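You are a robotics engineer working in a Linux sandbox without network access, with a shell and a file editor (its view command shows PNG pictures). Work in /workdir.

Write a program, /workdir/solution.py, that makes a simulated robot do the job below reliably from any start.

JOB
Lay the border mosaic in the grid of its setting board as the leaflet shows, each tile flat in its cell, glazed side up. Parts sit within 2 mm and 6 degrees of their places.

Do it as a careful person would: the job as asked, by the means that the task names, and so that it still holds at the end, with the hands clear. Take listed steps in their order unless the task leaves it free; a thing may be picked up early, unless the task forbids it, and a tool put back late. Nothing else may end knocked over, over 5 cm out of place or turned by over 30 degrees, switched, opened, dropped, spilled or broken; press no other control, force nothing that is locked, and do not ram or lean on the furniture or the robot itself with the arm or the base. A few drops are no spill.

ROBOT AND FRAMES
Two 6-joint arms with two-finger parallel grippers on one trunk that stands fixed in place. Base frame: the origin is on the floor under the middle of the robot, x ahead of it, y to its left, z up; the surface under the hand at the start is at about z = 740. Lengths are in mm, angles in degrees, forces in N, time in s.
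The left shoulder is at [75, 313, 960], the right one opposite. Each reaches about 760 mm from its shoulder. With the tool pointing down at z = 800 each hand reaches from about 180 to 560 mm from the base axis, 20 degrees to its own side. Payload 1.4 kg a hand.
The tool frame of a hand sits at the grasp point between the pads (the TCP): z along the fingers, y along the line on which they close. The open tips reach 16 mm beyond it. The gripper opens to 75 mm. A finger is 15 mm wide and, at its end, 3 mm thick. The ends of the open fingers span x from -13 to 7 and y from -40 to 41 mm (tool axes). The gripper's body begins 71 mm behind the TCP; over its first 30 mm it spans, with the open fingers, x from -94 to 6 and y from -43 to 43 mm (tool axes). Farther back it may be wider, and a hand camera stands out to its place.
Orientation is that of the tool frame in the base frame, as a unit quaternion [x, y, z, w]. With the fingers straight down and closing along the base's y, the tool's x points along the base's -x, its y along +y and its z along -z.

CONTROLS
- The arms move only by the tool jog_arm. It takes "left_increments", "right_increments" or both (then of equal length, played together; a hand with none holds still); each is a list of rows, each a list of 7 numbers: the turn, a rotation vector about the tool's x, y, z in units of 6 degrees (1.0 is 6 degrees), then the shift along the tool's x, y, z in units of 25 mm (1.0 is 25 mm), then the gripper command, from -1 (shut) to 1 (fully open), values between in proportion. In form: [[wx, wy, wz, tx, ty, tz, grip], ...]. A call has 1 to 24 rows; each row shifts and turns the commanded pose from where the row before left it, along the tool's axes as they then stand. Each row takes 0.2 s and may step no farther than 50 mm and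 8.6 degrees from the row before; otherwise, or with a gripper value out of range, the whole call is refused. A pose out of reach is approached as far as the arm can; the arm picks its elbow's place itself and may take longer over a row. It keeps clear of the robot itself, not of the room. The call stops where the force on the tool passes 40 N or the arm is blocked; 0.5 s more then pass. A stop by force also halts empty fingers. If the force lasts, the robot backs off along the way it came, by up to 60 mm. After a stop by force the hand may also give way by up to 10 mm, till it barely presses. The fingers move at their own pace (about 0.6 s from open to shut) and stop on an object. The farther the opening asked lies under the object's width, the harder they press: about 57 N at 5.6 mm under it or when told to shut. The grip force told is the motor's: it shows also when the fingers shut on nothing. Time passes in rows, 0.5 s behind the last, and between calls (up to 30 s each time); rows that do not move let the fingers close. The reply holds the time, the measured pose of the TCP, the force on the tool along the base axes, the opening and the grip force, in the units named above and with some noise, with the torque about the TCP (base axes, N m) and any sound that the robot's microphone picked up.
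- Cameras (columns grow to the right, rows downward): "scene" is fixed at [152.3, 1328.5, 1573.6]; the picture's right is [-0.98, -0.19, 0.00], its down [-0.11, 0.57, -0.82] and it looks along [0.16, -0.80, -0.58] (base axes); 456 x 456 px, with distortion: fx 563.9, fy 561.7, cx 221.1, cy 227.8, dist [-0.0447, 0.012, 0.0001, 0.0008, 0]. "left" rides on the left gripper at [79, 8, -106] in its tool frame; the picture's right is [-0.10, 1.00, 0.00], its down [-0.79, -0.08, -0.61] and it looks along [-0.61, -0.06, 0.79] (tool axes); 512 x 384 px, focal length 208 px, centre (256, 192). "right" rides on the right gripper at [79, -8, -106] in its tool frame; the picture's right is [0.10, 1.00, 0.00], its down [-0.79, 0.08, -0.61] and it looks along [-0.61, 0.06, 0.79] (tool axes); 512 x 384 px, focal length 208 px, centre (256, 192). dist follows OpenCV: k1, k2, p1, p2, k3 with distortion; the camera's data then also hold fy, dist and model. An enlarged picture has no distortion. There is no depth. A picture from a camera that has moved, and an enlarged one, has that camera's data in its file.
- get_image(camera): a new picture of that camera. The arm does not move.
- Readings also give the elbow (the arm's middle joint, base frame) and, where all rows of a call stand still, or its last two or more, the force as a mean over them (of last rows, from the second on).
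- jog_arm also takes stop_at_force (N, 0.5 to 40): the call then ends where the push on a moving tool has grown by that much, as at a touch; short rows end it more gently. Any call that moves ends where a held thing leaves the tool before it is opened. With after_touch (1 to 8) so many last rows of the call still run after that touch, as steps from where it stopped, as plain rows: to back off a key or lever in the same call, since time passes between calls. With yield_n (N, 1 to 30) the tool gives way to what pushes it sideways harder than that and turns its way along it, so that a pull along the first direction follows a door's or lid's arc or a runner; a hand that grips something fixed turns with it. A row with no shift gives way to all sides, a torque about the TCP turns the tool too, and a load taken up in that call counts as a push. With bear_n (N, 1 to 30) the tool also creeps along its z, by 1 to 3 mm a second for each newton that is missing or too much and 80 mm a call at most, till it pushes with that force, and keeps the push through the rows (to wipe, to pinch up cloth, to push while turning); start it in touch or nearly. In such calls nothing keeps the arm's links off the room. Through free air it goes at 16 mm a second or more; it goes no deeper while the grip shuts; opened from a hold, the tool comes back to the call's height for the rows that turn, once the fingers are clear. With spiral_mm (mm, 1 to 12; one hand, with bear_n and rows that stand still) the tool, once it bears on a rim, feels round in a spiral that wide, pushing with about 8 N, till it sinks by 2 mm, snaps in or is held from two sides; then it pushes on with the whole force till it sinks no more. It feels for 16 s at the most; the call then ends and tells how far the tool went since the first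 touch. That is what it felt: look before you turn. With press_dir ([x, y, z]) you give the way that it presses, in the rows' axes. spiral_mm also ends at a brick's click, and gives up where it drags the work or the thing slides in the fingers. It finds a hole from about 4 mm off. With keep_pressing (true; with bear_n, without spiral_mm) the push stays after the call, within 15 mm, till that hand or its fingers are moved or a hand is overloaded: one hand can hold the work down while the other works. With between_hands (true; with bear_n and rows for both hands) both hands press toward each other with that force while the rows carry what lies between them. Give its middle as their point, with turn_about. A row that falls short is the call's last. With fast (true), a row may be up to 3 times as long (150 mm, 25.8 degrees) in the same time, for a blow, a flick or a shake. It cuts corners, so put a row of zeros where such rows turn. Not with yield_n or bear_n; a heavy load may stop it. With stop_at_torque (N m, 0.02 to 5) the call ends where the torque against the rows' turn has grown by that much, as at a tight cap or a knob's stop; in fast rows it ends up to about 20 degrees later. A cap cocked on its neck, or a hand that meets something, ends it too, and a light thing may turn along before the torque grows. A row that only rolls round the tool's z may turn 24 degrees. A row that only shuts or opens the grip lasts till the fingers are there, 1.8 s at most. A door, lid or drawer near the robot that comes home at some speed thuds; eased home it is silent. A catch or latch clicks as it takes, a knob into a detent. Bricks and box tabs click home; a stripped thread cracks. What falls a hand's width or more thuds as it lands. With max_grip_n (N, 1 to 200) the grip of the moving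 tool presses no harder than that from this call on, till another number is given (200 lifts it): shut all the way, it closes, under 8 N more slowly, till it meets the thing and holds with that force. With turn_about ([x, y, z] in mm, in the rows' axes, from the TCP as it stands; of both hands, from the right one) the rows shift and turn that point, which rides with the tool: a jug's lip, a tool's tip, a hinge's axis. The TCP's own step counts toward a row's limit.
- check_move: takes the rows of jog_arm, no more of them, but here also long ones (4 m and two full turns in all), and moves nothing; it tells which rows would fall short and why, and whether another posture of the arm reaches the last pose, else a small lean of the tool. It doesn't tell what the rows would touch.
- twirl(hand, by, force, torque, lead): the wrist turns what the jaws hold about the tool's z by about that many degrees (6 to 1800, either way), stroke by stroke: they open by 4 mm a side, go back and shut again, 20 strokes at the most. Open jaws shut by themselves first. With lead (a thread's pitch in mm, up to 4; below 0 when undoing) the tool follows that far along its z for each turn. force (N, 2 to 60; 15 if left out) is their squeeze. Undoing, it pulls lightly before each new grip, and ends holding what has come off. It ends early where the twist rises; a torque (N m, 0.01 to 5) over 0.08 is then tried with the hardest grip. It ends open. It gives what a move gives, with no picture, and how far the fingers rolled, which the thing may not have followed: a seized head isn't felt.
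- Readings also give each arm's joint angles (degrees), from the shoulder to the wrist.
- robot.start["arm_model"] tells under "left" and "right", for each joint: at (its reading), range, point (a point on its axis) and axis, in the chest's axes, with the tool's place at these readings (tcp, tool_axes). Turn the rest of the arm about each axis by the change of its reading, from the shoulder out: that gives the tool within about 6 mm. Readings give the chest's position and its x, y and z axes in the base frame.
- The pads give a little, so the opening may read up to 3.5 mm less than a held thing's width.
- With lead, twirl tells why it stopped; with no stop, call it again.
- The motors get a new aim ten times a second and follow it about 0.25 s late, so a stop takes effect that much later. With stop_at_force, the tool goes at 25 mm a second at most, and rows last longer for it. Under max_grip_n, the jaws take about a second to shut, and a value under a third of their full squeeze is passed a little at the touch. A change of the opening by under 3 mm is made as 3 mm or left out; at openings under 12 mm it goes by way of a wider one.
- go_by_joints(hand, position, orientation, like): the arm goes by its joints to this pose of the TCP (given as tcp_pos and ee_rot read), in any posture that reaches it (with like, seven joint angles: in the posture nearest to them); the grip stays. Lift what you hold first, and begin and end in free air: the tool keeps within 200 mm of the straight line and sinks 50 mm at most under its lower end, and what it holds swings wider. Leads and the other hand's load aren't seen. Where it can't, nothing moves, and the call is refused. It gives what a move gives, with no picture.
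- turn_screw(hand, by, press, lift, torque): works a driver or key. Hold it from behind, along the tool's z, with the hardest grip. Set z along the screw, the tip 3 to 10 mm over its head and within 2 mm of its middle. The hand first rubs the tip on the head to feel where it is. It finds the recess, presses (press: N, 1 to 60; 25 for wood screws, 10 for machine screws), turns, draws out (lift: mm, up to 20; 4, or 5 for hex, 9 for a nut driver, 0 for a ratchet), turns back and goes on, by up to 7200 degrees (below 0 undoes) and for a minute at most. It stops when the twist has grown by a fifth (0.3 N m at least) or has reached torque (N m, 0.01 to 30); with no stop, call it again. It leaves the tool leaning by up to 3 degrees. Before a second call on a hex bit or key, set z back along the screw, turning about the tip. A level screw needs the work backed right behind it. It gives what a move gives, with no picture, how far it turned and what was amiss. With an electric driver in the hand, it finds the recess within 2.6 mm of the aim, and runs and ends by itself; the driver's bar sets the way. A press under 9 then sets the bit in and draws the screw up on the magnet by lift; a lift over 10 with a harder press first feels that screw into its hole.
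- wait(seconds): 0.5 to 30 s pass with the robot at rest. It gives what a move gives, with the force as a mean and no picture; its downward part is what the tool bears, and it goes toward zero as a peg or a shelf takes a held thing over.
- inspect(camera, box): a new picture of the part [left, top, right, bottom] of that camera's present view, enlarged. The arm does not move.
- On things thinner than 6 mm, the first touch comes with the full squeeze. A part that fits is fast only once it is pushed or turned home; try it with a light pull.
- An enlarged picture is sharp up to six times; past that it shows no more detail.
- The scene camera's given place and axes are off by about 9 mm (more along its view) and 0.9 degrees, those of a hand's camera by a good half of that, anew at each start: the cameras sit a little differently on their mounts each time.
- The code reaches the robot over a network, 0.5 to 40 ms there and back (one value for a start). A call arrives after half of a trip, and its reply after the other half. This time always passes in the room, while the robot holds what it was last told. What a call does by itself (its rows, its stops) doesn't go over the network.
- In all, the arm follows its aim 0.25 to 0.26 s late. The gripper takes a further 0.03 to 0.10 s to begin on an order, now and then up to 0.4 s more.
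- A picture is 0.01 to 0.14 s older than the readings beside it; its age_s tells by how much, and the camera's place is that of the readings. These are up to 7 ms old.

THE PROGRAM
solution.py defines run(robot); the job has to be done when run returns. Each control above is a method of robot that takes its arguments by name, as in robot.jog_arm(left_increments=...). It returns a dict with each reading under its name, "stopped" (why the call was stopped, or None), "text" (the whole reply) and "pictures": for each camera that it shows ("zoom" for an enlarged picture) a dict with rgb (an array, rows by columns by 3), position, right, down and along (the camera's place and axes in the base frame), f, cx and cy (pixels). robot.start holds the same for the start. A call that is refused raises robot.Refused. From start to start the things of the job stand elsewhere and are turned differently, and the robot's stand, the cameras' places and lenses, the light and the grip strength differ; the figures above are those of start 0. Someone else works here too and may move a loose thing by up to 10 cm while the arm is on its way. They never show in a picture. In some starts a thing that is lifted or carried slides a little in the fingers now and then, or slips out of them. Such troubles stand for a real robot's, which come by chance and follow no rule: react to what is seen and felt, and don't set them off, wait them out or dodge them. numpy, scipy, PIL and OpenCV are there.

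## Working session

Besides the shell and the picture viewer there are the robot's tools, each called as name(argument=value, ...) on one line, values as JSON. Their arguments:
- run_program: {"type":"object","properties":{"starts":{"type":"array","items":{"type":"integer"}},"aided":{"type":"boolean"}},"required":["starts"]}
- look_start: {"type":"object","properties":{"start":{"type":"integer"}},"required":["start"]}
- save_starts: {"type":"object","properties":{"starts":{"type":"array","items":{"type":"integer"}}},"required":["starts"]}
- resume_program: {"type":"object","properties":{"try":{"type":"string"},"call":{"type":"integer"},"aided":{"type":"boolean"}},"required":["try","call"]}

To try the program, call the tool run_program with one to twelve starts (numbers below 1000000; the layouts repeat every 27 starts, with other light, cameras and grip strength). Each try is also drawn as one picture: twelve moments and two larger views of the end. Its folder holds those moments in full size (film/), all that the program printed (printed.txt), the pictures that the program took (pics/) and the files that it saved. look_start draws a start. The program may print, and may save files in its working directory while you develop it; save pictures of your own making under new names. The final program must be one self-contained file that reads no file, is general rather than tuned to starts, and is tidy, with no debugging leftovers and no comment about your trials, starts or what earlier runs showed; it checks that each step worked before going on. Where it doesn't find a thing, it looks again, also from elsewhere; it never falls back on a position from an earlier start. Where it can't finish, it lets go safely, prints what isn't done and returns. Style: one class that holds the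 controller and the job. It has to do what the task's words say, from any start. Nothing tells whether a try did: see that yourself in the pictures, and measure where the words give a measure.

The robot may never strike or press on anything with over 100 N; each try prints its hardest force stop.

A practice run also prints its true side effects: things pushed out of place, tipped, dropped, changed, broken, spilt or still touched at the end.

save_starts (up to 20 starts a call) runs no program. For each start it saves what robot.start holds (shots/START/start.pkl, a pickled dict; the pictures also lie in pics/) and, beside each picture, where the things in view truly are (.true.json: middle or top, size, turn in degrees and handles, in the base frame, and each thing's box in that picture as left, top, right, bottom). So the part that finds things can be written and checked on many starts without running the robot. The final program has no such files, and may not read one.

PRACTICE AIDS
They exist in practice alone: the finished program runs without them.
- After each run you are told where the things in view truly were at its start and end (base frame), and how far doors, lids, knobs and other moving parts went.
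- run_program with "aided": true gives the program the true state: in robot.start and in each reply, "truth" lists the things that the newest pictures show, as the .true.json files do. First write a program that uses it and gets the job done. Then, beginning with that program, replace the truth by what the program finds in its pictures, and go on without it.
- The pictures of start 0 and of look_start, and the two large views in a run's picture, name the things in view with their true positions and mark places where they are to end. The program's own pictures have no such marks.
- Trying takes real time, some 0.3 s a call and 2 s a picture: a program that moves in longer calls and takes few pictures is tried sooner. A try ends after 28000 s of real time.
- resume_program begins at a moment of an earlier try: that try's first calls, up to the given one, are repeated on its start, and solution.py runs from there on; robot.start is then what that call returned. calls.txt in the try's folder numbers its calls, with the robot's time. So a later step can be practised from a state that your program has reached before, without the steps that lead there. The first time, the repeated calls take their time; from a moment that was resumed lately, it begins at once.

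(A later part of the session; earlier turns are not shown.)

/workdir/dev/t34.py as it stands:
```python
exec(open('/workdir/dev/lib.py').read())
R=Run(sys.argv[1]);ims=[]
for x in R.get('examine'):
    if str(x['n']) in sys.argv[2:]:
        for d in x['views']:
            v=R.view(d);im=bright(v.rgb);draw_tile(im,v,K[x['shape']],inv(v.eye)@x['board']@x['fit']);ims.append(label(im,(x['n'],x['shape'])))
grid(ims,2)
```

```bash
cd /workdir; grep -v "line up\|ribs \|rub to\|load\|check_move\|touch\|hypo\|match\|locate\|-- adv\|gripped\|FERRY" runs/025_start12/log.txt | cut -c1-140 | tail -n +3
```

```text
  92  115.3 TILE lozenge [ 703.04 -112.17  738.15  174.62] None
  92  115.3 DRAG right 35.00 [-106.07 -106.07    0.  ]
 116  152.2 TILE lozenge [ 586.75 -219.25  738.15  169.77] None
 139  188.8 TILE lozenge [353.68  -0.57 738.15 140.67] (3.5, 0, 36)
 176  220.7    RELEASE 2 [-0.02 -0.12  5.85  0.11 -0.3   0.21]
 186  230.3 LAID lozenge [ 0.35  0.34 -0.7  -0.01 -0.09  0.62] [-0.67 -0.71 -0.74 -0.7 ] 0.60
 190  239.1 TILE lozenge [745.91 471.19 738.15 101.86] None
 190  239.1 DRAG left 55.00 [-144.89   38.82    0.  ]
 206  271.9   ! jog_arm None angles: [-40.2, 14.9, 0.0, 96.1, 73.1, 91.4, -1.1] | right_elbow: [127.0, -357.0, 1215.1] | left joints allow a
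 211  276.0 TILE lozenge [506.91 499.9  738.15  82.46] (3.5, 0, 36)
 250  313.2    RELEASE 1 [-0.58  0.16  5.53 -0.12 -0.38 -0.03]
 260  322.8 LAID lozenge [ 0.25  0.23 -0.79  0.07  0.07  0.12] [-0.82 -0.76 -0.77 -0.83] 0.61
 263  328.2 TILE white corner [364.52 400.56 738.15  30.1 ] (3.5, 0, 30)
 372  405.0    RELEASE 1 [-0.18 -0.31  8.21  0.25 -0.14  0.08]
 382  413.9 LAID white corner [-0.03  0.01 -0.71 -0.09  0.14 -0.04] [-0.74 -0.63 -0.72 -0.77] 0.61
 385  419.5 TILE white corner [ 373.44  565.32  738.15 -155.29] (3.5, 0, 30)
 437  459.4    RELEASE 4 [-0.59  0.36  4.65  0.06 -0.33 -0.22]
 447  468.6 LAID white corner [-0.83 -0.4  -0.56 -0.06  0.22 -0.18] [-0.58 -0.46 -0.6  -0.63] 0.60
 451  476.9 TILE white corner [ 366.8  -181.55  738.15 -131.21] None
 471  506.8 TILE white corner [ 307.56  -37.37  738.15 -161.31] (3.5, 0, 30)
 502  532.6    RELEASE 1 [ 0.19 -0.18  6.3  -0.26  0.27  0.19]
 513  542.9 LAID white corner [-0.31  0.07 -0.57  0.05  0.38 -0.34] [-0.56 -0.44 -0.67 -0.64] 0.58
 517  551.7 TILE white corner [ 472.28 -328.6   738.15 -119.17] None
 540  581.1 TILE white corner [ 311.37  -34.77  738.15 -119.17] (3.5, 0, 30)
 563  599.0    RELEASE 0 [ 0.14 -0.25  7.26  0.04  0.17 -0.19]
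 573  608.7 LAID white corner [ 0.25  0.1  -0.81 -0.13  0.06 -0.2 ] [-0.85 -0.76 -0.79 -0.86] 0.64
 576  615.9 TILE yellow corner [357.78 -67.31 738.15  72.25] (3.5, 10, 30)
 625  655.6    RELEASE 4 [ 0.63 -0.26  5.79 -0.24 -0.02 -0.06]
 635  665.9 LAID yellow corner [ 3.77 -0.5   1.77 -0.13 -7.42  0.31] [ 1.88  3.39  3.31 -1.03] 0.59
 636  669.3    SEAT [-0.27 -1.71  0.  ] [-3.78  0.5   0.  ]
 651  689.3 LAID yellow corner [-1.07  0.54 -0.83 -0.17  0.91  0.25] [-0.78 -0.97 -1.06 -0.52] 0.57
 654  694.9 TILE yellow corner [ 482.42  359.36  738.15 -131.21] (3.5, 10, 30)
 678  716.1    RELEASE 0 [-0.11  0.39  6.09  0.18  0.27 -0.27]
 688  725.2 LAID yellow corner [ 2.91 -1.14  2.25 -1.29 -5.71  0.03] [ 2.69  3.86  3.18 -0.16] 0.55
 689  728.7    SEAT [-0.29 -1.01  0.  ] [ 2.91 -1.14  0.  ]
 703  746.8 LAID yellow corner [-0.83  0.26 -1.02  0.16  0.08 -0.03] [-1.07 -1.09 -1.   -0.96] 0.65
 706  753.2 TILE yellow corner [486.06 438.78 738.15  90.31] None
 706  753.2 DRAG left 0.00 [ -0. -75.   0.]
 720  774.6 TILE yellow corner [487.02 363.75 738.15  90.31] (3.5, 10, 30)
 750  798.2    RELEASE 1 [-0.06 -0.03  5.58  0.1   0.14 -0.22]
 761  808.6 LAID yellow corner [ 2.53 -1.09  1.68  0.57 -7.25 -0.19] [ 1.56  3.04  3.35 -0.89] 0.56
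 761  808.6 DOUBT white corner [40.96 19.15]
 762  812.0    SEAT [-0.67 -0.52  0.  ] [ 2.53 -1.09  0.  ]
 777  831.4 LAID yellow corner [-1.02  0.29 -0.92  0.11  0.13 -0.09] [-0.95 -0.98 -0.92 -0.84] 0.61
 786  841.3 AGAIN white corner [-0.33  0.04 -0.67  0.03  0.29 -0.36] [-0.66 -0.57 -0.74 -0.72] 0.61
 790  847.8 TILE yellow corner [606.29 461.2  738.15  42.15] None
 793  851.3 TROUBLE Trouble the yellow corner isn't where it was
 797  858.6 TILE yellow corner [714.69 389.11 738.15   6.02] None
 797  858.6 DRAG left 35.00 [-144.89   38.82    0.  ]
 812  884.1 TILE yellow corner [553.6  427.58 738.15  12.04] (6.5, 10, 30)
 835  905.1    RELEASE 0 [-0.57  0.13  5.99  0.26  0.24  0.49]
 845  913.7 LAID yellow corner [-0.12  0.38 -0.98 -0.29  0.1   0.03] [-0.89 -0.91 -1.06 -1.  ] 0.59
 848  922.2 TILE wide bar [362.55 186.25 738.15   4.39] (3.5, 0, 64)
 880  947.5    RELEASE 2 [ 0.08  0.3   5.24 -0.07  0.03 -0.16]
 890  956.6 LAID wide bar [-2.18 -0.39  4.62 -0.98  3.61 -0.99] [5.93 4.43 3.3  4.81] 0.52
 891  959.8    SEAT [  0.66 -14.23   0.  ] [2.58 0.4  0.  ]
 906  978.4 LAID wide bar [ 0.11 -0.23 -1.21  0.09  0.31 -0.06] [-1.2  -1.33 -1.23 -1.1 ] 0.55
 909  984.9 TILE wide bar [461.49 464.98 738.15   0.  ] (3.5, 0, 64)
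 954 1018.2    RELEASE 4 [ 0.11  0.33  6.23  0.17  0.22 -0.02]
 965 1028.8 LAID wide bar [ 0.03  0.42 -0.81 -0.22  0.13 -0.17] [-0.66 -0.71 -0.97 -0.91] 0.57
 969 1038.5 TILE narrow bar [ 435.74 -189.79  738.15   13.64] None
 994 1072.5 TILE narrow bar [314.4  -38.72 738.15  13.64] (3.5, 0, 64)
1014 1092.3    RELEASE 0 [ 0.38 -0.56  6.75 -0.29  0.14  0.1 ]
1024 1101.4 LAID narrow bar [  3.59  -0.43   2.32  -0.5  -14.53   0.07] [0.59 4.61 4.05 0.03] 0.45
1025 1104.2    SEAT [-1.33 -0.11  0.  ] [-3.66  0.44  0.  ]
1039 1122.2 LAID narrow bar [-0.56 -0.16 -1.07 -0.24  0.03  0.07] [-0.94 -0.94 -1.21 -1.2 ] 0.51
1043 1131.2 TILE narrow bar [ 501.75 -218.09  738.15   40.93] None
1069 1164.2 TILE narrow bar [310.38 -35.72 738.15  13.64] (3.5, 0, 64)
1114 1202.8    RELEASE 2 [-0.37 -0.14  6.81 -0.78 -0.31  0.15]
1124 1212.0 LAID narrow bar [  3.44   0.45   1.46  -0.11 -14.73  -0.14] [-0.52  3.55  3.44 -0.63] 0.48
1125 1215.0    SEAT [-1.41  1.89  0.  ] [-3.53 -0.46  0.  ]
1140 1235.4 LAID narrow bar [-0.25 -0.14 -0.66 -0.39 -0.07  0.08] [-0.45 -0.43 -0.86 -0.88] 0.54
1145 1246.6 TILE narrow bar [526.51 -96.08 738.15 122.78] None
1165 1278.8 TILE narrow bar [348.7   -3.56 738.15 150.07] (3.5, 0, 64)
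1233 1327.6    RELEASE 6 [ 0.69 -0.25  5.34 -0.22  0.02 -0.09]
1244 1339.1 LAID narrow bar [-1.44 -0.01 -1.33  0.    5.61 -0.27] [-0.54 -2.11 -2.12 -0.56] 0.52
1247 1346.1 TILE narrow bar [560.57 560.44 738.15 163.71] None
1267 1369.9 TILE narrow bar [427.85 497.72 738.15 163.71] (3.5, 10, 64)
1388 1456.9    RELEASE 4 [-0.22 -0.24  5.17 -0.05  0.04 -0.02]
1399 1468.4 LAID narrow bar [  1.74   0.58   0.05   1.63 -17.03  -2.12] [-3.36  1.32  3.46 -1.21] 0.42
1399 1468.4 DOUBT narrow bar [112.9    0.01]
1400 1479.0    SEAT [-2.58 18.14  0.  ] [2.9  0.73 0.  ]
1416 1500.0 LAID narrow bar [ 0.08 -1.59  1.03 -0.46  2.51  0.17] [1.64 0.94 0.43 1.13] 0.51
1417 1503.4    SEAT [-0.27 -0.2   0.  ] [ 0.09 -1.59  0.  ]
1432 1521.8 LAID narrow bar [ 1.36 -0.91  0.83 -0.44 -1.94  0.13] [0.8  1.34 0.85 0.31] 0.53
1442 1531.9 AGAIN narrow bar [-3.97 -0.88  0.63 -0.96 15.05  0.33] [ 3.21 -0.94 -1.96  2.2 ] 0.54
1443 1534.2    SEAT [1.2 4.5 0. ] [-4.1  -0.88  0.  ]
1462 1561.1 LAID narrow bar [-2.11  0.57  3.17 -0.01 13.58  0.04] [5.05 1.29 1.29 5.05] 0.53
1463 1565.1    SEAT [1.82 0.83 0.  ] [-2.2   0.57  0.  ]
1477 1582.8 LAID narrow bar [-0.54  0.12 -0.84  0.08  3.98  0.41] [-0.33 -1.44 -1.34 -0.23] 0.52
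1482 1595.9 TILE pencil [570.92 332.09 738.15 116.95] (6.5, 0, 12)
1544 1644.5    RELEASE 5 [-0.56  0.33  6.72 -0.11  0.04  0.22]
1554 1653.4 LAID pencil [-0.05  0.46 -1.11  0.41 -0.33 -0.31] [-1.54 -0.76 -0.67 -1.45] 0.57
1554 1653.4 DOUBT wide bar [13.52  0.34]
1562 1673.0 AGAIN wide bar [ 0.84 -0.1   1.    0.06  1.38 -0.02] [1.26 0.68 0.74 1.32] 0.56
1565 1681.8 TILE pencil [590.04  88.22 738.15 106.12] None
1585 1710.6 TILE pencil [358.63 122.94 738.15  75.8 ] (6.5, 0, 12)
1631 1749.2    RELEASE 3 [ 0.37 -0.6   5.5   0.14  0.27 -0.05]
1641 1758.5 LAID pencil [ 2.65  0.5  -0.21  0.2   0.12 -0.14] [-0.09 -0.37 -0.33 -0.05] 0.61
1642 1770.1    SEAT [-1.97  0.08  0.  ] [-2.65 -0.51  0.  ]
1655 1786.1 LAID pencil [ 1.94 -0.11 -0.19  0.27  0.16 -0.13] [-0.03 -0.4  -0.35  0.03] 0.59
1660 1806.1 TILE pencil [586.23 -97.27 738.15  86.63] None
1690 1849.1 TILE pencil [350.61  -5.11 739.43  86.63] (6.5, 0, 12)
1775 1914.7    RELEASE 5 [-0.27  0.17  5.28 -0.03  0.15  0.16]
1785 1924.9 LAID pencil [-0.06 -0.61 -1.15 -0.41  0.25  0.21] [-0.81 -1.4  -1.49 -0.9 ] 0.60
1785 1924.9 DOUBT wide bar [13.9  -0.08]
1785 1924.9 DOUBT narrow bar [-9.7  -0.11]
1785 1924.9 DOUBT narrow bar [131.1   0.4]
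1793 1943.1 AGAIN wide bar [ 0.24 -0.05 -0.   -0.37  1.83  0.1 ] [ 0.59 -0.18 -0.59  0.17] 0.58
1801 1951.3 AGAIN narrow bar [-0.05 -0.52 -0.34 -0.36 -0.39  0.11] [-0.19 -0.08 -0.49 -0.59] 0.58
1809 1959.9 AGAIN narrow bar [-1.05  1.31  1.55 -0.1  -2.78  0.22] [1.22 2.   1.88 1.1 ] 0.53
1810 1963.1    SEAT [0.34 3.35 0.  ] [-1.07  1.31  0.  ]
1822 1976.4 LAID narrow bar [-0.3  -0.02  0.27  0.99 -3.74  0.16] [-0.8   0.24  1.34  0.3 ] 0.59
1826 1985.7 TILE pencil [685.55 129.93 738.15 121.28] None
1826 1985.7 DRAG left 35.00 [-75.  129.9   0. ]
1843 2015.8 TILE pencil [585.91 268.8  738.15 121.28] (6.5, 10, 12)
1886 2052.8    RELEASE 2 [-0.27 -0.09  6.83  0.09  1.07  0.  ]
1897 2065.3 LAID pencil [-0.14 -0.66 -0.1   0.85 -0.12  0.1 ] [-0.33 -0.04  0.14 -0.16] 0.64
1897 2065.3 DOUBT narrow bar [112.9   -0.09]
1905 2082.1 AGAIN narrow bar [ 0.47  0.18  0.6  -1.49 -0.38  0.96] [ 1.39  1.49 -0.18 -0.28] 0.53
1913 2091.1 AGAIN lozenge [-0.4   0.53 -0.43 -0.16  0.11 -0.25] [-0.47 -0.52 -0.39 -0.34] 0.55
1922 2101.2 AGAIN lozenge [-0.03 -0.16 -0.63 -0.01  0.23  0.14] [-0.71 -0.63 -0.54 -0.62] 0.58
1931 2110.7 AGAIN white corner [ 0.11  0.21 -1.2   0.32 -0.6   0.07] [-1.09 -1.49 -1.14 -0.97] 0.57
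1939 2119.1 AGAIN white corner [-0.13  0.4  -0.14  0.04  0.58 -0.07] [-0.13  0.07 -0.27 -0.25] 0.55
1947 2128.4 AGAIN white corner [-0.63 -1.2  -0.1  -0.73  1.23  0.4 ] [-0.34  0.52 -0.21 -0.59] 0.59
1955 2137.3 AGAIN white corner [-2.24  1.13  1.7  -0.49 -0.53 -0.27] [1.55 1.61 1.92 1.66] 0.60
1956 2139.8    SEAT [-0.19  0.37  0.  ] [-2.24  1.13  0.  ]
1970 2157.5 LAID white corner [-0.51 -0.71 -1.69 -0.42  0.47 -0.43] [-1.83 -1.43 -1.7  -1.92] 0.56
1978 2166.4 AGAIN yellow corner [ 0.06 -0.12 -1.14 -0.7   0.57  0.03] [-0.93 -1.05 -1.42 -1.09] 0.55
1986 2174.6 AGAIN yellow corner [-0.76  1.57 -0.59 -0.29  0.08 -0.08] [-0.5  -0.51 -0.67 -0.62] 0.61
1996 2186.1 AGAIN yellow corner [-0.68  0.37 -0.81 -0.43  2.07  0.35] [-0.7  -1.12 -1.35 -0.14] 0.56
2005 2195.1 AGAIN yellow corner [-0.32  0.03  0.19 -0.31 -1.96  0.44] [ 0.3   0.7   0.53 -0.62] 0.60
2013 2203.4 AGAIN wide bar [ 1.32 -0.99  0.86 -0.73 -5.3   0.19] [ 0.16  2.37  1.56 -0.66] 0.53
2014 2205.7    SEAT [-1.2  -3.22  0.  ] [-1.34  0.99  0.  ]
2029 2224.6 LAID wide bar [ 0.66  0.23 -0.94 -0.2  -4.81 -0.04] [-1.84  0.18 -0.05 -2.06] 0.50
2037 2233.9 AGAIN wide bar [-0.3   0.66 -1.1  -0.05 -0.05 -0.14] [-1.08 -1.06 -1.11 -1.13] 0.63
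2045 2241.4 AGAIN narrow bar [ 0.28 -0.08 -0.91  0.01 -4.72  0.01] [-1.57 -0.26 -0.25 -1.56] 0.62
2053 2249.8 AGAIN narrow bar [ 0.23 -0.23 -0.86 -0.25 -4.2  -0.06] [-1.31 -0.14 -0.41 -1.58] 0.65
2062 2260.8 AGAIN narrow bar [-1.06  0.81 -0.62 -0.33  5.06  0.51] [ 0.26 -1.15 -1.5  -0.08] 0.60
2071 2271.0 AGAIN narrow bar [ 0.19 -0.67  0.56 -1.74  3.58  0.4 ] [ 2.03  1.03 -0.9   0.1 ] 0.65
2079 2279.9 AGAIN pencil [-0.05  0.44 -0.95  0.32 -0.02 -0.23] [-1.   -0.96 -0.89 -0.93] 0.59
2087 2295.2 AGAIN pencil [ 2.29  3.48 -1.37 18.81 -0.34 -0.18] [-3.68 -2.94  0.93  0.19] 0.51
2088 2304.9    SEAT [-9.   -0.88  0.  ] [-2.29 -3.62  0.  ]
2103 2326.4 LAID pencil [ 0.55  3.41 -1.36 19.02 -0.54 -0.06] [-3.94 -2.69  1.22 -0.03] 0.50
2103 2326.4 DOUBT wide bar [13.26  0.4 ]
2104 2338.8    SEAT [-8.26 -1.28  0.  ] [-0.55 -3.57  0.  ]
2120 2361.1 LAID pencil [ 2.42  3.47 -1.54 18.84 -0.69 -0.15] [-4.26 -2.69  1.19 -0.39] 0.47
2128 2379.6 AGAIN wide bar [ 0.55  0.04 -0.15 -0.49 -0.53  0.1 ] [ 0.02  0.24 -0.31 -0.53] 0.55
2138 2390.1 AGAIN pencil [ 0.02 -0.55 -1.21 -0.54  0.24  0.12] [-0.86 -1.44 -1.55 -0.98] 0.63
2147 2405.7 AGAIN pencil [-2.08 -0.01 -1.04  0.86 -0.48  0.04] [-1.71 -0.55 -0.37 -1.53] 0.68
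2147 2405.7 TILE narrow bar [474.38  23.27 761.4   90.95] None
2147 2405.7 DRAG left 0.00 [ -75.  -129.9    0. ]
2161 2439.2 SEARCH narrow bar [ 398.16 -110.14  738.15] narrow bar on its side [ 468.35   20.22  764.15 -179.83] 0.76
2164 2443.1 FOUND narrow bar [467.93  24.37 766.45] 90.19 0.82 1.44
2164 2443.1    truth ('narrow bar tile', [458.0, 18.0, 767.0], 90.0, 0, [762.0, 773.0])
2173 2454.9 LAID narrow bar [-1.17  0.16 -1.07  0.03  4.06  0.03] [-0.52 -1.65 -1.61 -0.48] 0.59
2173 2454.9 TILE pencil [514.62 221.86 758.45 -88.68] None
2173 2454.9 DRAG left 20.00 [106.25  28.47   0.  ]
2186 2483.8 SEARCH pencil [619.23 249.93 738.15] pencil [535.78 226.28 760.15  90.96] 0.71
2189 2489.0 FOUND pencil [535.48 225.9  759.42] 89.99 2.01 1.33
2189 2489.0    truth ('pencil tile', [520.0, 221.0, 769.0], 90.0, 0, [762.0, 776.0])
2189 2489.0 TILE pencil [535.48 225.9  759.42  89.99] (6.5, 0, 12)
2390 2656.7    RELEASE 2 [-0.45  0.26  6.19  0.35  0.16 -0.07]
2401 2668.4 LAID pencil [ 2.42  0.69 -0.55  0.26 -0.42  0.17] [-1.07 -0.07 -0.02 -1.02] 0.60
2401 2668.4 DOUBT narrow bar [-9.32 -0.19]
2402 2680.8    SEAT [ 3.51 -0.1   0.  ] [-2.42 -0.71  0.  ]
2415 2697.1 LAID pencil [ 2.38  0.03 -0.46  0.48 -0.28  0.03] [-0.85 -0.18 -0.08 -0.75] 0.59
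2416 2710.6    SEAT [-0.03 -0.02  0.  ] [-2.38 -0.03  0.  ]
2420 2718.6   ! jog_arm stopped in row 3 (left hand): the held thing left the tool; the commanded pose is now the measured one low a turn ab
2421 2720.7 TROUBLE Trouble the left hand was stopped: stopped in row 3 (left hand): the held thing left the tool; the commanded pose is now
2430 2729.2 LAID pencil [ 3.04  0.16 -0.24  0.28 -0.23  0.17] [-0.55  0.01  0.07 -0.49] 0.60
2431 2742.7    SEAT [ 0.52 -0.08  0.  ] [-3.04 -0.16  0.  ]
2446 2761.6 LAID pencil [-0.18 -0.11 -0.44  0.24 -0.34  0.03] [-0.88 -0.06 -0.01 -0.83] 0.58
2454 2781.8 AGAIN narrow bar [-0.23 -0.17 -1.49 -0.24  0.6   0.04] [-1.27 -1.44 -1.71 -1.54] 0.55
```

View /workdir/runs/025_start12/film.png

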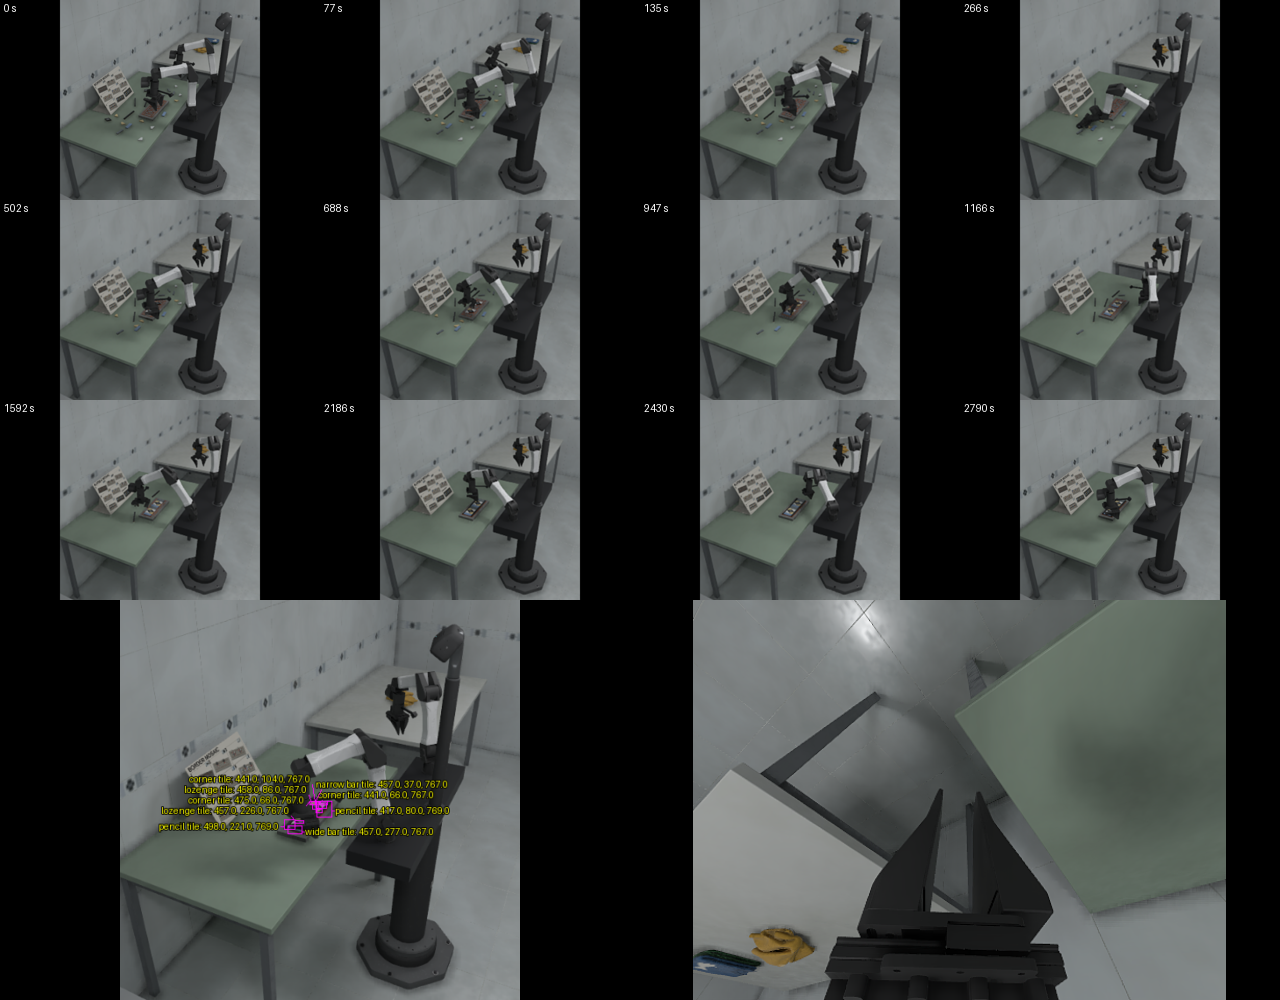

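```bash
cd /workdir && awk '$1>=1900 && $1<=2150' runs/025_start12/log.txt | grep "ribs\|AGAIN\|LAID" | cut -c1-130 | head -90; python3 dev/t34.py 025_start12 1955 2013 2087; grep -v "line up\|ribs \|rub to\|load\|check_move\|touch\|hypo\|match\|locate\|-- adv\|gripped\|FERRY\|TILE\|RELEASE" runs/025_start11/log.txt | cut -c1-140 | tail -n +3
```

```text
1900 2077.8    ribs 82 0.37 9 [-0.4   0.77  0.28  0.08 -0.12  0.29]
1904 2082.1    ribs 86 0.46 9 [-0.48  1.42  0.36  0.13  0.13  0.31]
1905 2082.1 AGAIN narrow bar [ 0.47  0.18  0.6  -1.49 -0.38  0.96] [ 1.39  1.49 -0.18 -0.28] 0.53
1908 2086.7    ribs 94 0.61 1 [-0.01 -1.17  0.41 -0.07  0.28 -0.02]
1912 2091.1    ribs 214 0.69 1 [-0.66 -0.79 -0.96  0.09  0.02  0.44]
1913 2091.1 AGAIN lozenge [-0.4   0.53 -0.43 -0.16  0.11 -0.25] [-0.47 -0.52 -0.39 -0.34] 0.55
1916 2095.0    ribs 146 0.53 9 [-0.29 -0.3   0.66 -0.19 -0.44 -0.09]
1921 2101.2    ribs 112 0.44 9 [-1.19 -0.01  0.29  0.26  0.29  0.13]
1922 2101.2 AGAIN lozenge [-0.03 -0.16 -0.63 -0.01  0.23  0.14] [-0.71 -0.63 -0.54 -0.62] 0.58
1925 2105.3    ribs 160 0.60 1 [ 0.22 -1.55  0.32  0.06  0.43 -0.03]
1930 2110.7    ribs 112 0.37 9 [-0.7  -0.8  -0.6   0.14 -0.34  0.1 ]
1931 2110.7 AGAIN white corner [ 0.11  0.21 -1.2   0.32 -0.6   0.07] [-1.09 -1.49 -1.14 -0.97] 0.57
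1934 2114.4    ribs 205 0.83 1 [-0.99  1.39 -0.53 -0.02 -0.38  0.05]
1938 2119.1    ribs 142 0.65 1 [-1.18  1.92 -1.41  0.08  0.05 -0.05]
1939 2119.1 AGAIN white corner [-0.13  0.4  -0.14  0.04  0.58 -0.07] [-0.13  0.07 -0.27 -0.25] 0.55
1942 2123.6    ribs 115 0.75 1 [ 0.29 -0.61  0.17  0.07  0.15  0.2 ]
1946 2128.4    ribs 109 0.51 9 [ 0.16 -0.23  0.26 -0.25 -0.16 -0.18]
1947 2128.4 AGAIN white corner [-0.63 -1.2  -0.1  -0.73  1.23  0.4 ] [-0.34  0.52 -0.21 -0.59] 0.59
1950 2132.1    ribs 208 0.58 9 [-0.75  0.26  0.22  0.13  0.2   0.02]
1954 2137.3    ribs 110 0.45 9 [-1.27  1.27  0.72 -0.06  0.5  -0.03]
1955 2137.3 AGAIN white corner [-2.24  1.13  1.7  -0.49 -0.53 -0.27] [1.55 1.61 1.92 1.66] 0.60
1964 2151.2    ribs 112 0.42 9 [-0.69  1.08  0.74 -0.    0.28  0.1 ]
1969 2157.5    ribs 221 0.67 1 [-1.16  0.36  0.2   0.14  0.23 -0.01]
1970 2157.5 LAID white corner [-0.51 -0.71 -1.69 -0.42  0.47 -0.43] [-1.83 -1.43 -1.7  -1.92] 0.56
1973 2161.7    ribs 238 0.77 1 [ 0.06 -1.14 -0.01  0.05  0.23  0.08]
1977 2166.4    ribs 137 0.51 9 [-0.03 -1.16 -0.28  0.15 -0.45  0.25]
1978 2166.4 AGAIN yellow corner [ 0.06 -0.12 -1.14 -0.7   0.57  0.03] [-0.93 -1.05 -1.42 -1.09] 0.55
1981 2170.2    ribs 196 0.82 1 [-0.57  1.31 -0.85 -0.2   0.12  0.08]
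1985 2174.6    ribs 85 0.63 1 [-0.5   1.48  1.81 -0.04  0.04  0.03]
1986 2174.6 AGAIN yellow corner [-0.76  1.57 -0.59 -0.29  0.08 -0.08] [-0.5  -0.51 -0.67 -0.62] 0.61
1990 2181.0    ribs 111 0.59 9 [ 1.46 -1.02  0.53 -0.22  0.02 -0.04]
1995 2186.1    ribs 163 0.68 1 [ 2.05 -0.47  1.35 -0.17 -0.1  -0.02]
1996 2186.1 AGAIN yellow corner [-0.68  0.37 -0.81 -0.43  2.07  0.35] [-0.7  -1.12 -1.35 -0.14] 0.56
2000 2190.4    ribs 140 0.63 1 [ 0.13  0.42  0.58  0.07  0.27 -0.16]
2004 2195.1    ribs 160 0.63 1 [-0.27  1.03  0.15 -0.23  0.14 -0.04]
2005 2195.1 AGAIN yellow corner [-0.32  0.03  0.19 -0.31 -1.96  0.44] [ 0.3   0.7   0.53 -0.62] 0.60
2008 2199.1    ribs 87 0.80 1 [-1.8  -1.06  1.48 -0.09 -0.14  0.18]
2012 2203.4    ribs 147 0.82 1 [-0.74 -1.03 -0.33  0.14  0.14  0.28]
2013 2203.4 AGAIN wide bar [ 1.32 -0.99  0.86 -0.73 -5.3   0.19] [ 0.16  2.37  1.56 -0.66] 0.53
2024 2220.2    ribs 130 0.73 1 [ 0.96 -1.22  0.05  0.2   0.25  0.1 ]
2028 2224.6    ribs 79 0.80 1 [-0.82 -1.1   1.6  -0.2  -0.1   0.06]
2029 2224.6 LAID wide bar [ 0.66  0.23 -0.94 -0.2  -4.81 -0.04] [-1.84  0.18 -0.05 -2.06] 0.50
2032 2229.1    ribs 176 0.71 1 [-0.92 -0.66  0.84 -0.07 -0.09  0.24]
2036 2233.9    ribs 206 0.77 1 [-0.84 -0.36 -0.31  0.25 -0.16  0.15]
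2037 2233.9 AGAIN wide bar [-0.3   0.66 -1.1  -0.05 -0.05 -0.14] [-1.08 -1.06 -1.11 -1.13] 0.63
2040 2237.1    ribs 209 0.69 1 [ 0.88 -1.04 -0.17  0.18 -0.24 -0.04]
2044 2241.4    ribs 171 0.61 1 [ 0.7  -1.35  0.32 -0.1   0.46 -0.11]
2045 2241.4 AGAIN narrow bar [ 0.28 -0.08 -0.91  0.01 -4.72  0.01] [-1.57 -0.26 -0.25 -1.56] 0.62
2048 2244.6    ribs 160 0.58 9 [-0.21 -1.03  0.55  0.04  0.26  0.02]
2052 2249.8    ribs 186 0.61 1 [ 0.19 -0.82 -0.33  0.31 -0.16  0.14]
2053 2249.8 AGAIN narrow bar [ 0.23 -0.23 -0.86 -0.25 -4.2  -0.06] [-1.31 -0.14 -0.41 -1.58] 0.65
2057 2255.1    ribs 123 0.65 1 [ 1.69 -0.73  0.99  0.07 -0.23 -0.07]
2061 2260.8    ribs 109 0.57 9 [-0.24  1.17 -0.37  0.25 -0.33  0.17]
2062 2260.8 AGAIN narrow bar [-1.06  0.81 -0.62 -0.33  5.06  0.51] [ 0.26 -1.15 -1.5  -0.08] 0.60
2065 2266.2    ribs 128 0.68 1 [-0.59  1.28  0.78  0.12 -0.2   0.34]
2070 2271.0    ribs 86 0.64 1 [-0.72  1.25  0.69 -0.05  0.01  0.31]
2071 2271.0 AGAIN narrow bar [ 0.19 -0.67  0.56 -1.74  3.58  0.4 ] [ 2.03  1.03 -0.9   0.1 ] 0.65
2074 2275.2    ribs 109 0.55 9 [-0.58 -0.94  0.3  -0.17  0.4   0.04]
2078 2279.9    ribs 84 0.59 9 [-0.77 -1.05 -0.49  0.15  0.18  0.35]
2079 2279.9 AGAIN pencil [-0.05  0.44 -0.95  0.32 -0.02 -0.23] [-1.   -0.96 -0.89 -0.93] 0.59
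2082 2290.4    ribs 193 0.62 1 [-1.46 -0.73  0.25  0.07 -0.17  0.18]
2086 2295.2    ribs 126 0.59 9 [ 0.52 -1.61 -0.14 -0.2  -0.09  0.26]
2087 2295.2 AGAIN pencil [ 2.29  3.48 -1.37 18.81 -0.34 -0.18] [-3.68 -2.94  0.93  0.19] 0.51
2098 2321.0    ribs 125 0.60 9 [ 0.79 -1.49 -0.26 -0.16 -0.26  0.13]
2102 2326.4    ribs 182 0.60 7 [ 0.85 -1.25  0.39  0.03  0.01 -0.1 ]
2103 2326.4 LAID pencil [ 0.55  3.41 -1.36 19.02 -0.54 -0.06] [-3.94 -2.69  1.22 -0.03] 0.50
2115 2356.3    ribs 185 0.61 1 [ 0.76 -1.09  0.46  0.02 -0.04 -0.11]
2119 2361.1    ribs 118 0.59 9 [ 0.28 -1.35 -0.17 -0.12 -0.29  0.27]
2120 2361.1 LAID pencil [ 2.42  3.47 -1.54 18.84 -0.69 -0.15] [-4.26 -2.69  1.19 -0.39] 0.47
2123 2374.4    ribs 115 0.57 9 [ 0.16 -0.8   0.34 -0.18 -0.08  0.38]
2127 2379.6    ribs 177 0.51 9 [ 0.88 -1.06 -0.28  0.1  -0.48 -0.24]
2128 2379.6 AGAIN wide bar [ 0.55  0.04 -0.15 -0.49 -0.53  0.1 ] [ 0.02  0.24 -0.31 -0.53] 0.55
2132 2384.5    ribs 85 0.63 1 [ 0.07 -1.04  0.72 -0.02  0.02  0.  ]
2137 2390.1    ribs 164 0.81 1 [ 0.87 -0.79  0.74 -0.12 -0.16  0.18]
2138 2390.1 AGAIN pencil [ 0.02 -0.55 -1.21 -0.54  0.24  0.12] [-0.86 -1.44 -1.55 -0.98] 0.63
2141 2400.9    ribs 132 0.62 1 [ 1.92 -0.54  1.16 -0.04 -0.38  0.03]
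2146 2405.7    ribs 128 0.61 1 [ 1.72 -0.55  1.68 -0.14 -0.31  0.16]
2147 2405.7 AGAIN pencil [-2.08 -0.01 -1.04  0.86 -0.48  0.04] [-1.71 -0.55 -0.37 -1.53] 0.68
 112  127.7 LAID lozenge [ 0.34  0.07 -0.59  0.03 -0.21 -0.46] [-0.51 -0.58 -0.67 -0.61] 0.59
 253  202.3 LAID lozenge [-0.4   0.23 -0.72  0.04 -0.31  0.01] [-0.6  -0.7  -0.84 -0.74] 0.57
 313  253.5 LAID white corner [-0.07 -0.4  -0.74 -0.06 -0.02 -0.05] [-0.76 -0.74 -0.72 -0.76] 0.62
 533  333.1 LAID white corner [-0.07 -0.41 -0.6  -0.35  0.42 -0.4 ] [-0.71 -0.37 -0.61 -0.8 ] 0.67
 703  414.8 LAID white corner [-0.97 -0.44 -0.6   0.09  0.51 -0.12] [-0.58 -0.43 -0.73 -0.69] 0.59
 865  487.2 LAID white corner [ 2.5   0.03  1.83  0.09 -7.3   0.07] [ 1.92 -0.9   3.36  3.41] 0.59
 866  490.1    SEAT [-1.13  0.48  0.  ] [-2.51 -0.03  0.  ]
 881  509.4 LAID white corner [-0.95 -0.42 -0.78 -0.06 -0.14 -0.02] [-0.8  -0.82 -0.74 -0.77] 0.62
 931  555.7 LAID yellow corner [-0.36  0.37 -0.69 -0.15  0.66 -0.13] [-0.64 -0.78 -0.86 -0.47] 0.57
 963  587.6 LAID yellow corner [-0.08 -0.25 -0.79  0.29 -0.59  0.47] [-0.88 -0.75 -0.6  -0.95] 0.60
1002  623.1 LAID yellow corner [-0.47 -0.42 -0.41  0.15  1.52  0.29] [-0.47 -0.78 -0.7   0.19] 0.56
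1072  680.7 LAID yellow corner [ 0.   -0.35 -0.71 -0.37  0.58 -0.19] [-0.61 -0.72 -0.92 -0.58] 0.55
1105  713.2 LAID wide bar [ 0.98 -0.22 -1.07 -0.42 -3.09 -0.13] [-1.49 -0.19 -0.66 -1.96] 0.51
1206  788.9 LAID wide bar [-0.33  2.95  1.45  3.37 -0.01  0.11] [-0.44 -0.44  3.33  3.33] 0.50
1207  792.2    SEAT [ 0.21 -1.25  0.  ] [ 0.33 -2.96  0.  ]
1224  814.9 LAID wide bar [ 0.6  -0.72  0.1  -0.57  2.09  0.25] [ 0.86 -0.02 -0.65  0.23] 0.55
1265  855.1 LAID narrow bar [ 0.11 -0.41 -0.7   0.55  3.93  0.16] [-0.46 -1.56 -0.94  0.16] 0.52
1318  900.9 LAID narrow bar [-1.67 -0.03  2.09 -0.03  4.92  0.34] [2.79 1.41 1.4  2.78] 0.46
1319  903.8    SEAT [0.32 8.09 0.  ] [1.75 0.03 0.  ]
1331  917.7 LAID narrow bar [-0.25  0.86 -1.89  0.24  0.6  -0.14] [-1.94 -2.1  -1.84 -1.67] 0.50
1562  953.1 TROUBLE Trouble the narrow bar needs another grasp
1568  964.0 TROUBLE Trouble the narrow bar doesn't lie as it should
1571  966.5 SEARCH narrow bar [ 431.9  -225.26  741.99] narrow bar [ 422.9  -219.26  741.99    4.55] 0.98
1575  970.1 FOUND narrow bar [ 425.25 -219.4   740.35] 5.90 3.14 1.39
1575  970.1    truth ('narrow bar tile', [420.0, -228.0, 745.0], -177.0, 0, [740.0, 751.0])
1638 1037.0 LAID narrow bar [-0.28  0.12  0.88 -0.13 -3.75 -0.03] [0.43 1.48 1.33 0.28] 0.55
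1639 1040.2    SEAT [ 0.86 -4.77  0.  ] [ 0.29 -0.12  0.  ]
1651 1053.9 LAID narrow bar [-0.49 -0.9  -1.24  0.03  5.68  0.02] [-0.47 -2.05 -2.02 -0.43] 0.51
1793 1127.6 LAID narrow bar [-0.02  0.03 -0.75  0.33  0.34 -0.64] [-0.89 -0.98 -0.61 -0.52] 0.55
1833 1171.9 LAID pencil [ 0.03  0.25 -1.16 -0.44 -0.31 -0.03] [-1.49 -0.75 -0.84 -1.58] 0.55
1833 1171.9 DOUBT narrow bar [-9.89 -0.4 ]
1842 1191.5 AGAIN narrow bar [-0.34  0.25 -0.99 -0.44  5.49  0.19] [ 0.02 -1.51 -1.99 -0.46] 0.56
1884 1233.1 LAID pencil [-0.32 -0.47 -0.56  0.01 -0.05  0.03] [-0.63 -0.5  -0.5  -0.63] 0.51
1929 1284.9 LAID pencil [ 0.84 -0.45 -1.09  0.17  0.   -0.06] [-1.11 -1.12 -1.08 -1.07] 0.48
1995 1364.1 LAID pencil [-0.13  0.38 -0.4   0.07 -0.12 -0.  ] [-0.56 -0.27 -0.25 -0.54] 0.56
2005 1384.4 AGAIN lozenge [ 0.53  0.13 -0.8   0.46  0.92  0.04] [-1.15 -0.55 -0.44 -1.04] 0.60
2013 1392.8 AGAIN lozenge [-0.45  0.1  -0.64 -0.47 -0.27  0.01] [-0.54 -0.9  -0.74 -0.38] 0.52
2021 1401.0 AGAIN white corner [-0.7  -0.8  -0.06  2.23  1.66  0.38] [ 0.62  0.06 -0.91  0.28] 0.63
2029 1408.6 AGAIN white corner [ 0.16 -0.19 -0.8   0.73 -0.12 -0.2 ] [-0.58 -1.01 -0.94 -0.55] 0.62
2037 1416.8 AGAIN white corner [-0.86 -0.35 -0.91  2.61 -0.25 -0.02] [-0.1  -1.59 -1.44 -0.05] 0.65
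2045 1424.4 AGAIN white corner [-0.79 -0.82 -1.09 -0.13 -0.47  0.03] [-1.13 -1.24 -0.97 -1.03] 0.56
2053 1433.0 AGAIN yellow corner [-0.35  0.52 -1.28 -0.33 -0.25 -0.35] [-1.18 -1.12 -1.3  -1.45] 0.56
2062 1441.8 AGAIN yellow corner [-0.02  0.03 -0.62  0.74  2.05  0.34] [-0.87 -1.29 -0.89  0.31] 0.61
2070 1451.1 AGAIN yellow corner [-0.17 -0.33 -0.81 -1.   -0.43 -0.08] [-0.5  -0.41 -0.95 -1.2 ] 0.58
2078 1458.7 AGAIN yellow corner [ 0.06 -0.15 -0.42  0.59  0.79 -0.07] [-0.61 -0.77 -0.45  0.01] 0.64
2086 1467.0 AGAIN wide bar [ 0.35 -0.2  -1.29 -0.78  2.11  0.31] [-0.41 -1.3  -2.17 -1.28] 0.56
2094 1475.1 AGAIN wide bar [-0.01 -0.   -0.77  0.07 -1.27  0.01] [-1.08 -0.55 -0.46 -1.  ] 0.62
2102 1482.6 AGAIN narrow bar [ 0.27  0.33 -0.92 -0.13 -4.25 -0.03] [-1.44 -0.26 -0.4  -1.59] 0.59
2110 1490.2 AGAIN narrow bar [ 0.74  0.35 -0.7  -0.42 -2.73 -0.03] [-0.85 -0.09 -0.56 -1.32] 0.59
2118 1498.0 AGAIN narrow bar [ 0.2  -0.48 -1.23 -0.36 -2.68 -0.54] [-1.41 -0.66 -1.05 -1.8 ] 0.61
2127 1506.9 AGAIN narrow bar [-0.18 -1.12 -1.56 -0.2   0.6   0.44] [-1.37 -1.54 -1.76 -1.59] 0.49
2135 1515.8 AGAIN pencil [-1.29 -1.95  3.75 -1.11 -2.32 -0.7 ] [1.06 6.66 6.44 0.83] 0.56
2136 1527.1    SEAT [34.7  -0.17  0.  ] [1.35 2.64 0.  ]
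2151 1547.1 LAID pencil [ 0.48  1.03 -0.83  1.83 -0.72 -0.18] [-1.88 -0.15  0.23 -1.5 ] 0.67
2151 1547.1 DOUBT narrow bar [-9.1   0.28]
2159 1566.9 AGAIN narrow bar [ 0.69  0.34 -0.74 -0.41 -2.53 -0.06] [-0.86 -0.15 -0.61 -1.32] 0.58
2167 1574.9 AGAIN pencil [-0.21 -0.33  0.01  1.28 -0.1   0.16] [-0.25 -0.01  0.26  0.02] 0.56
2175 1591.2 AGAIN pencil [-0.43 -0.7  -0.73 -0.9  -1.46  0.66] [-2.39  1.12  0.93 -2.58] 0.62
2183 1608.0 AGAIN pencil [-0.23 -0.62  0.22 -3.58  0.25  0.15] [ 0.9   0.29 -0.46  0.15] 0.58
```

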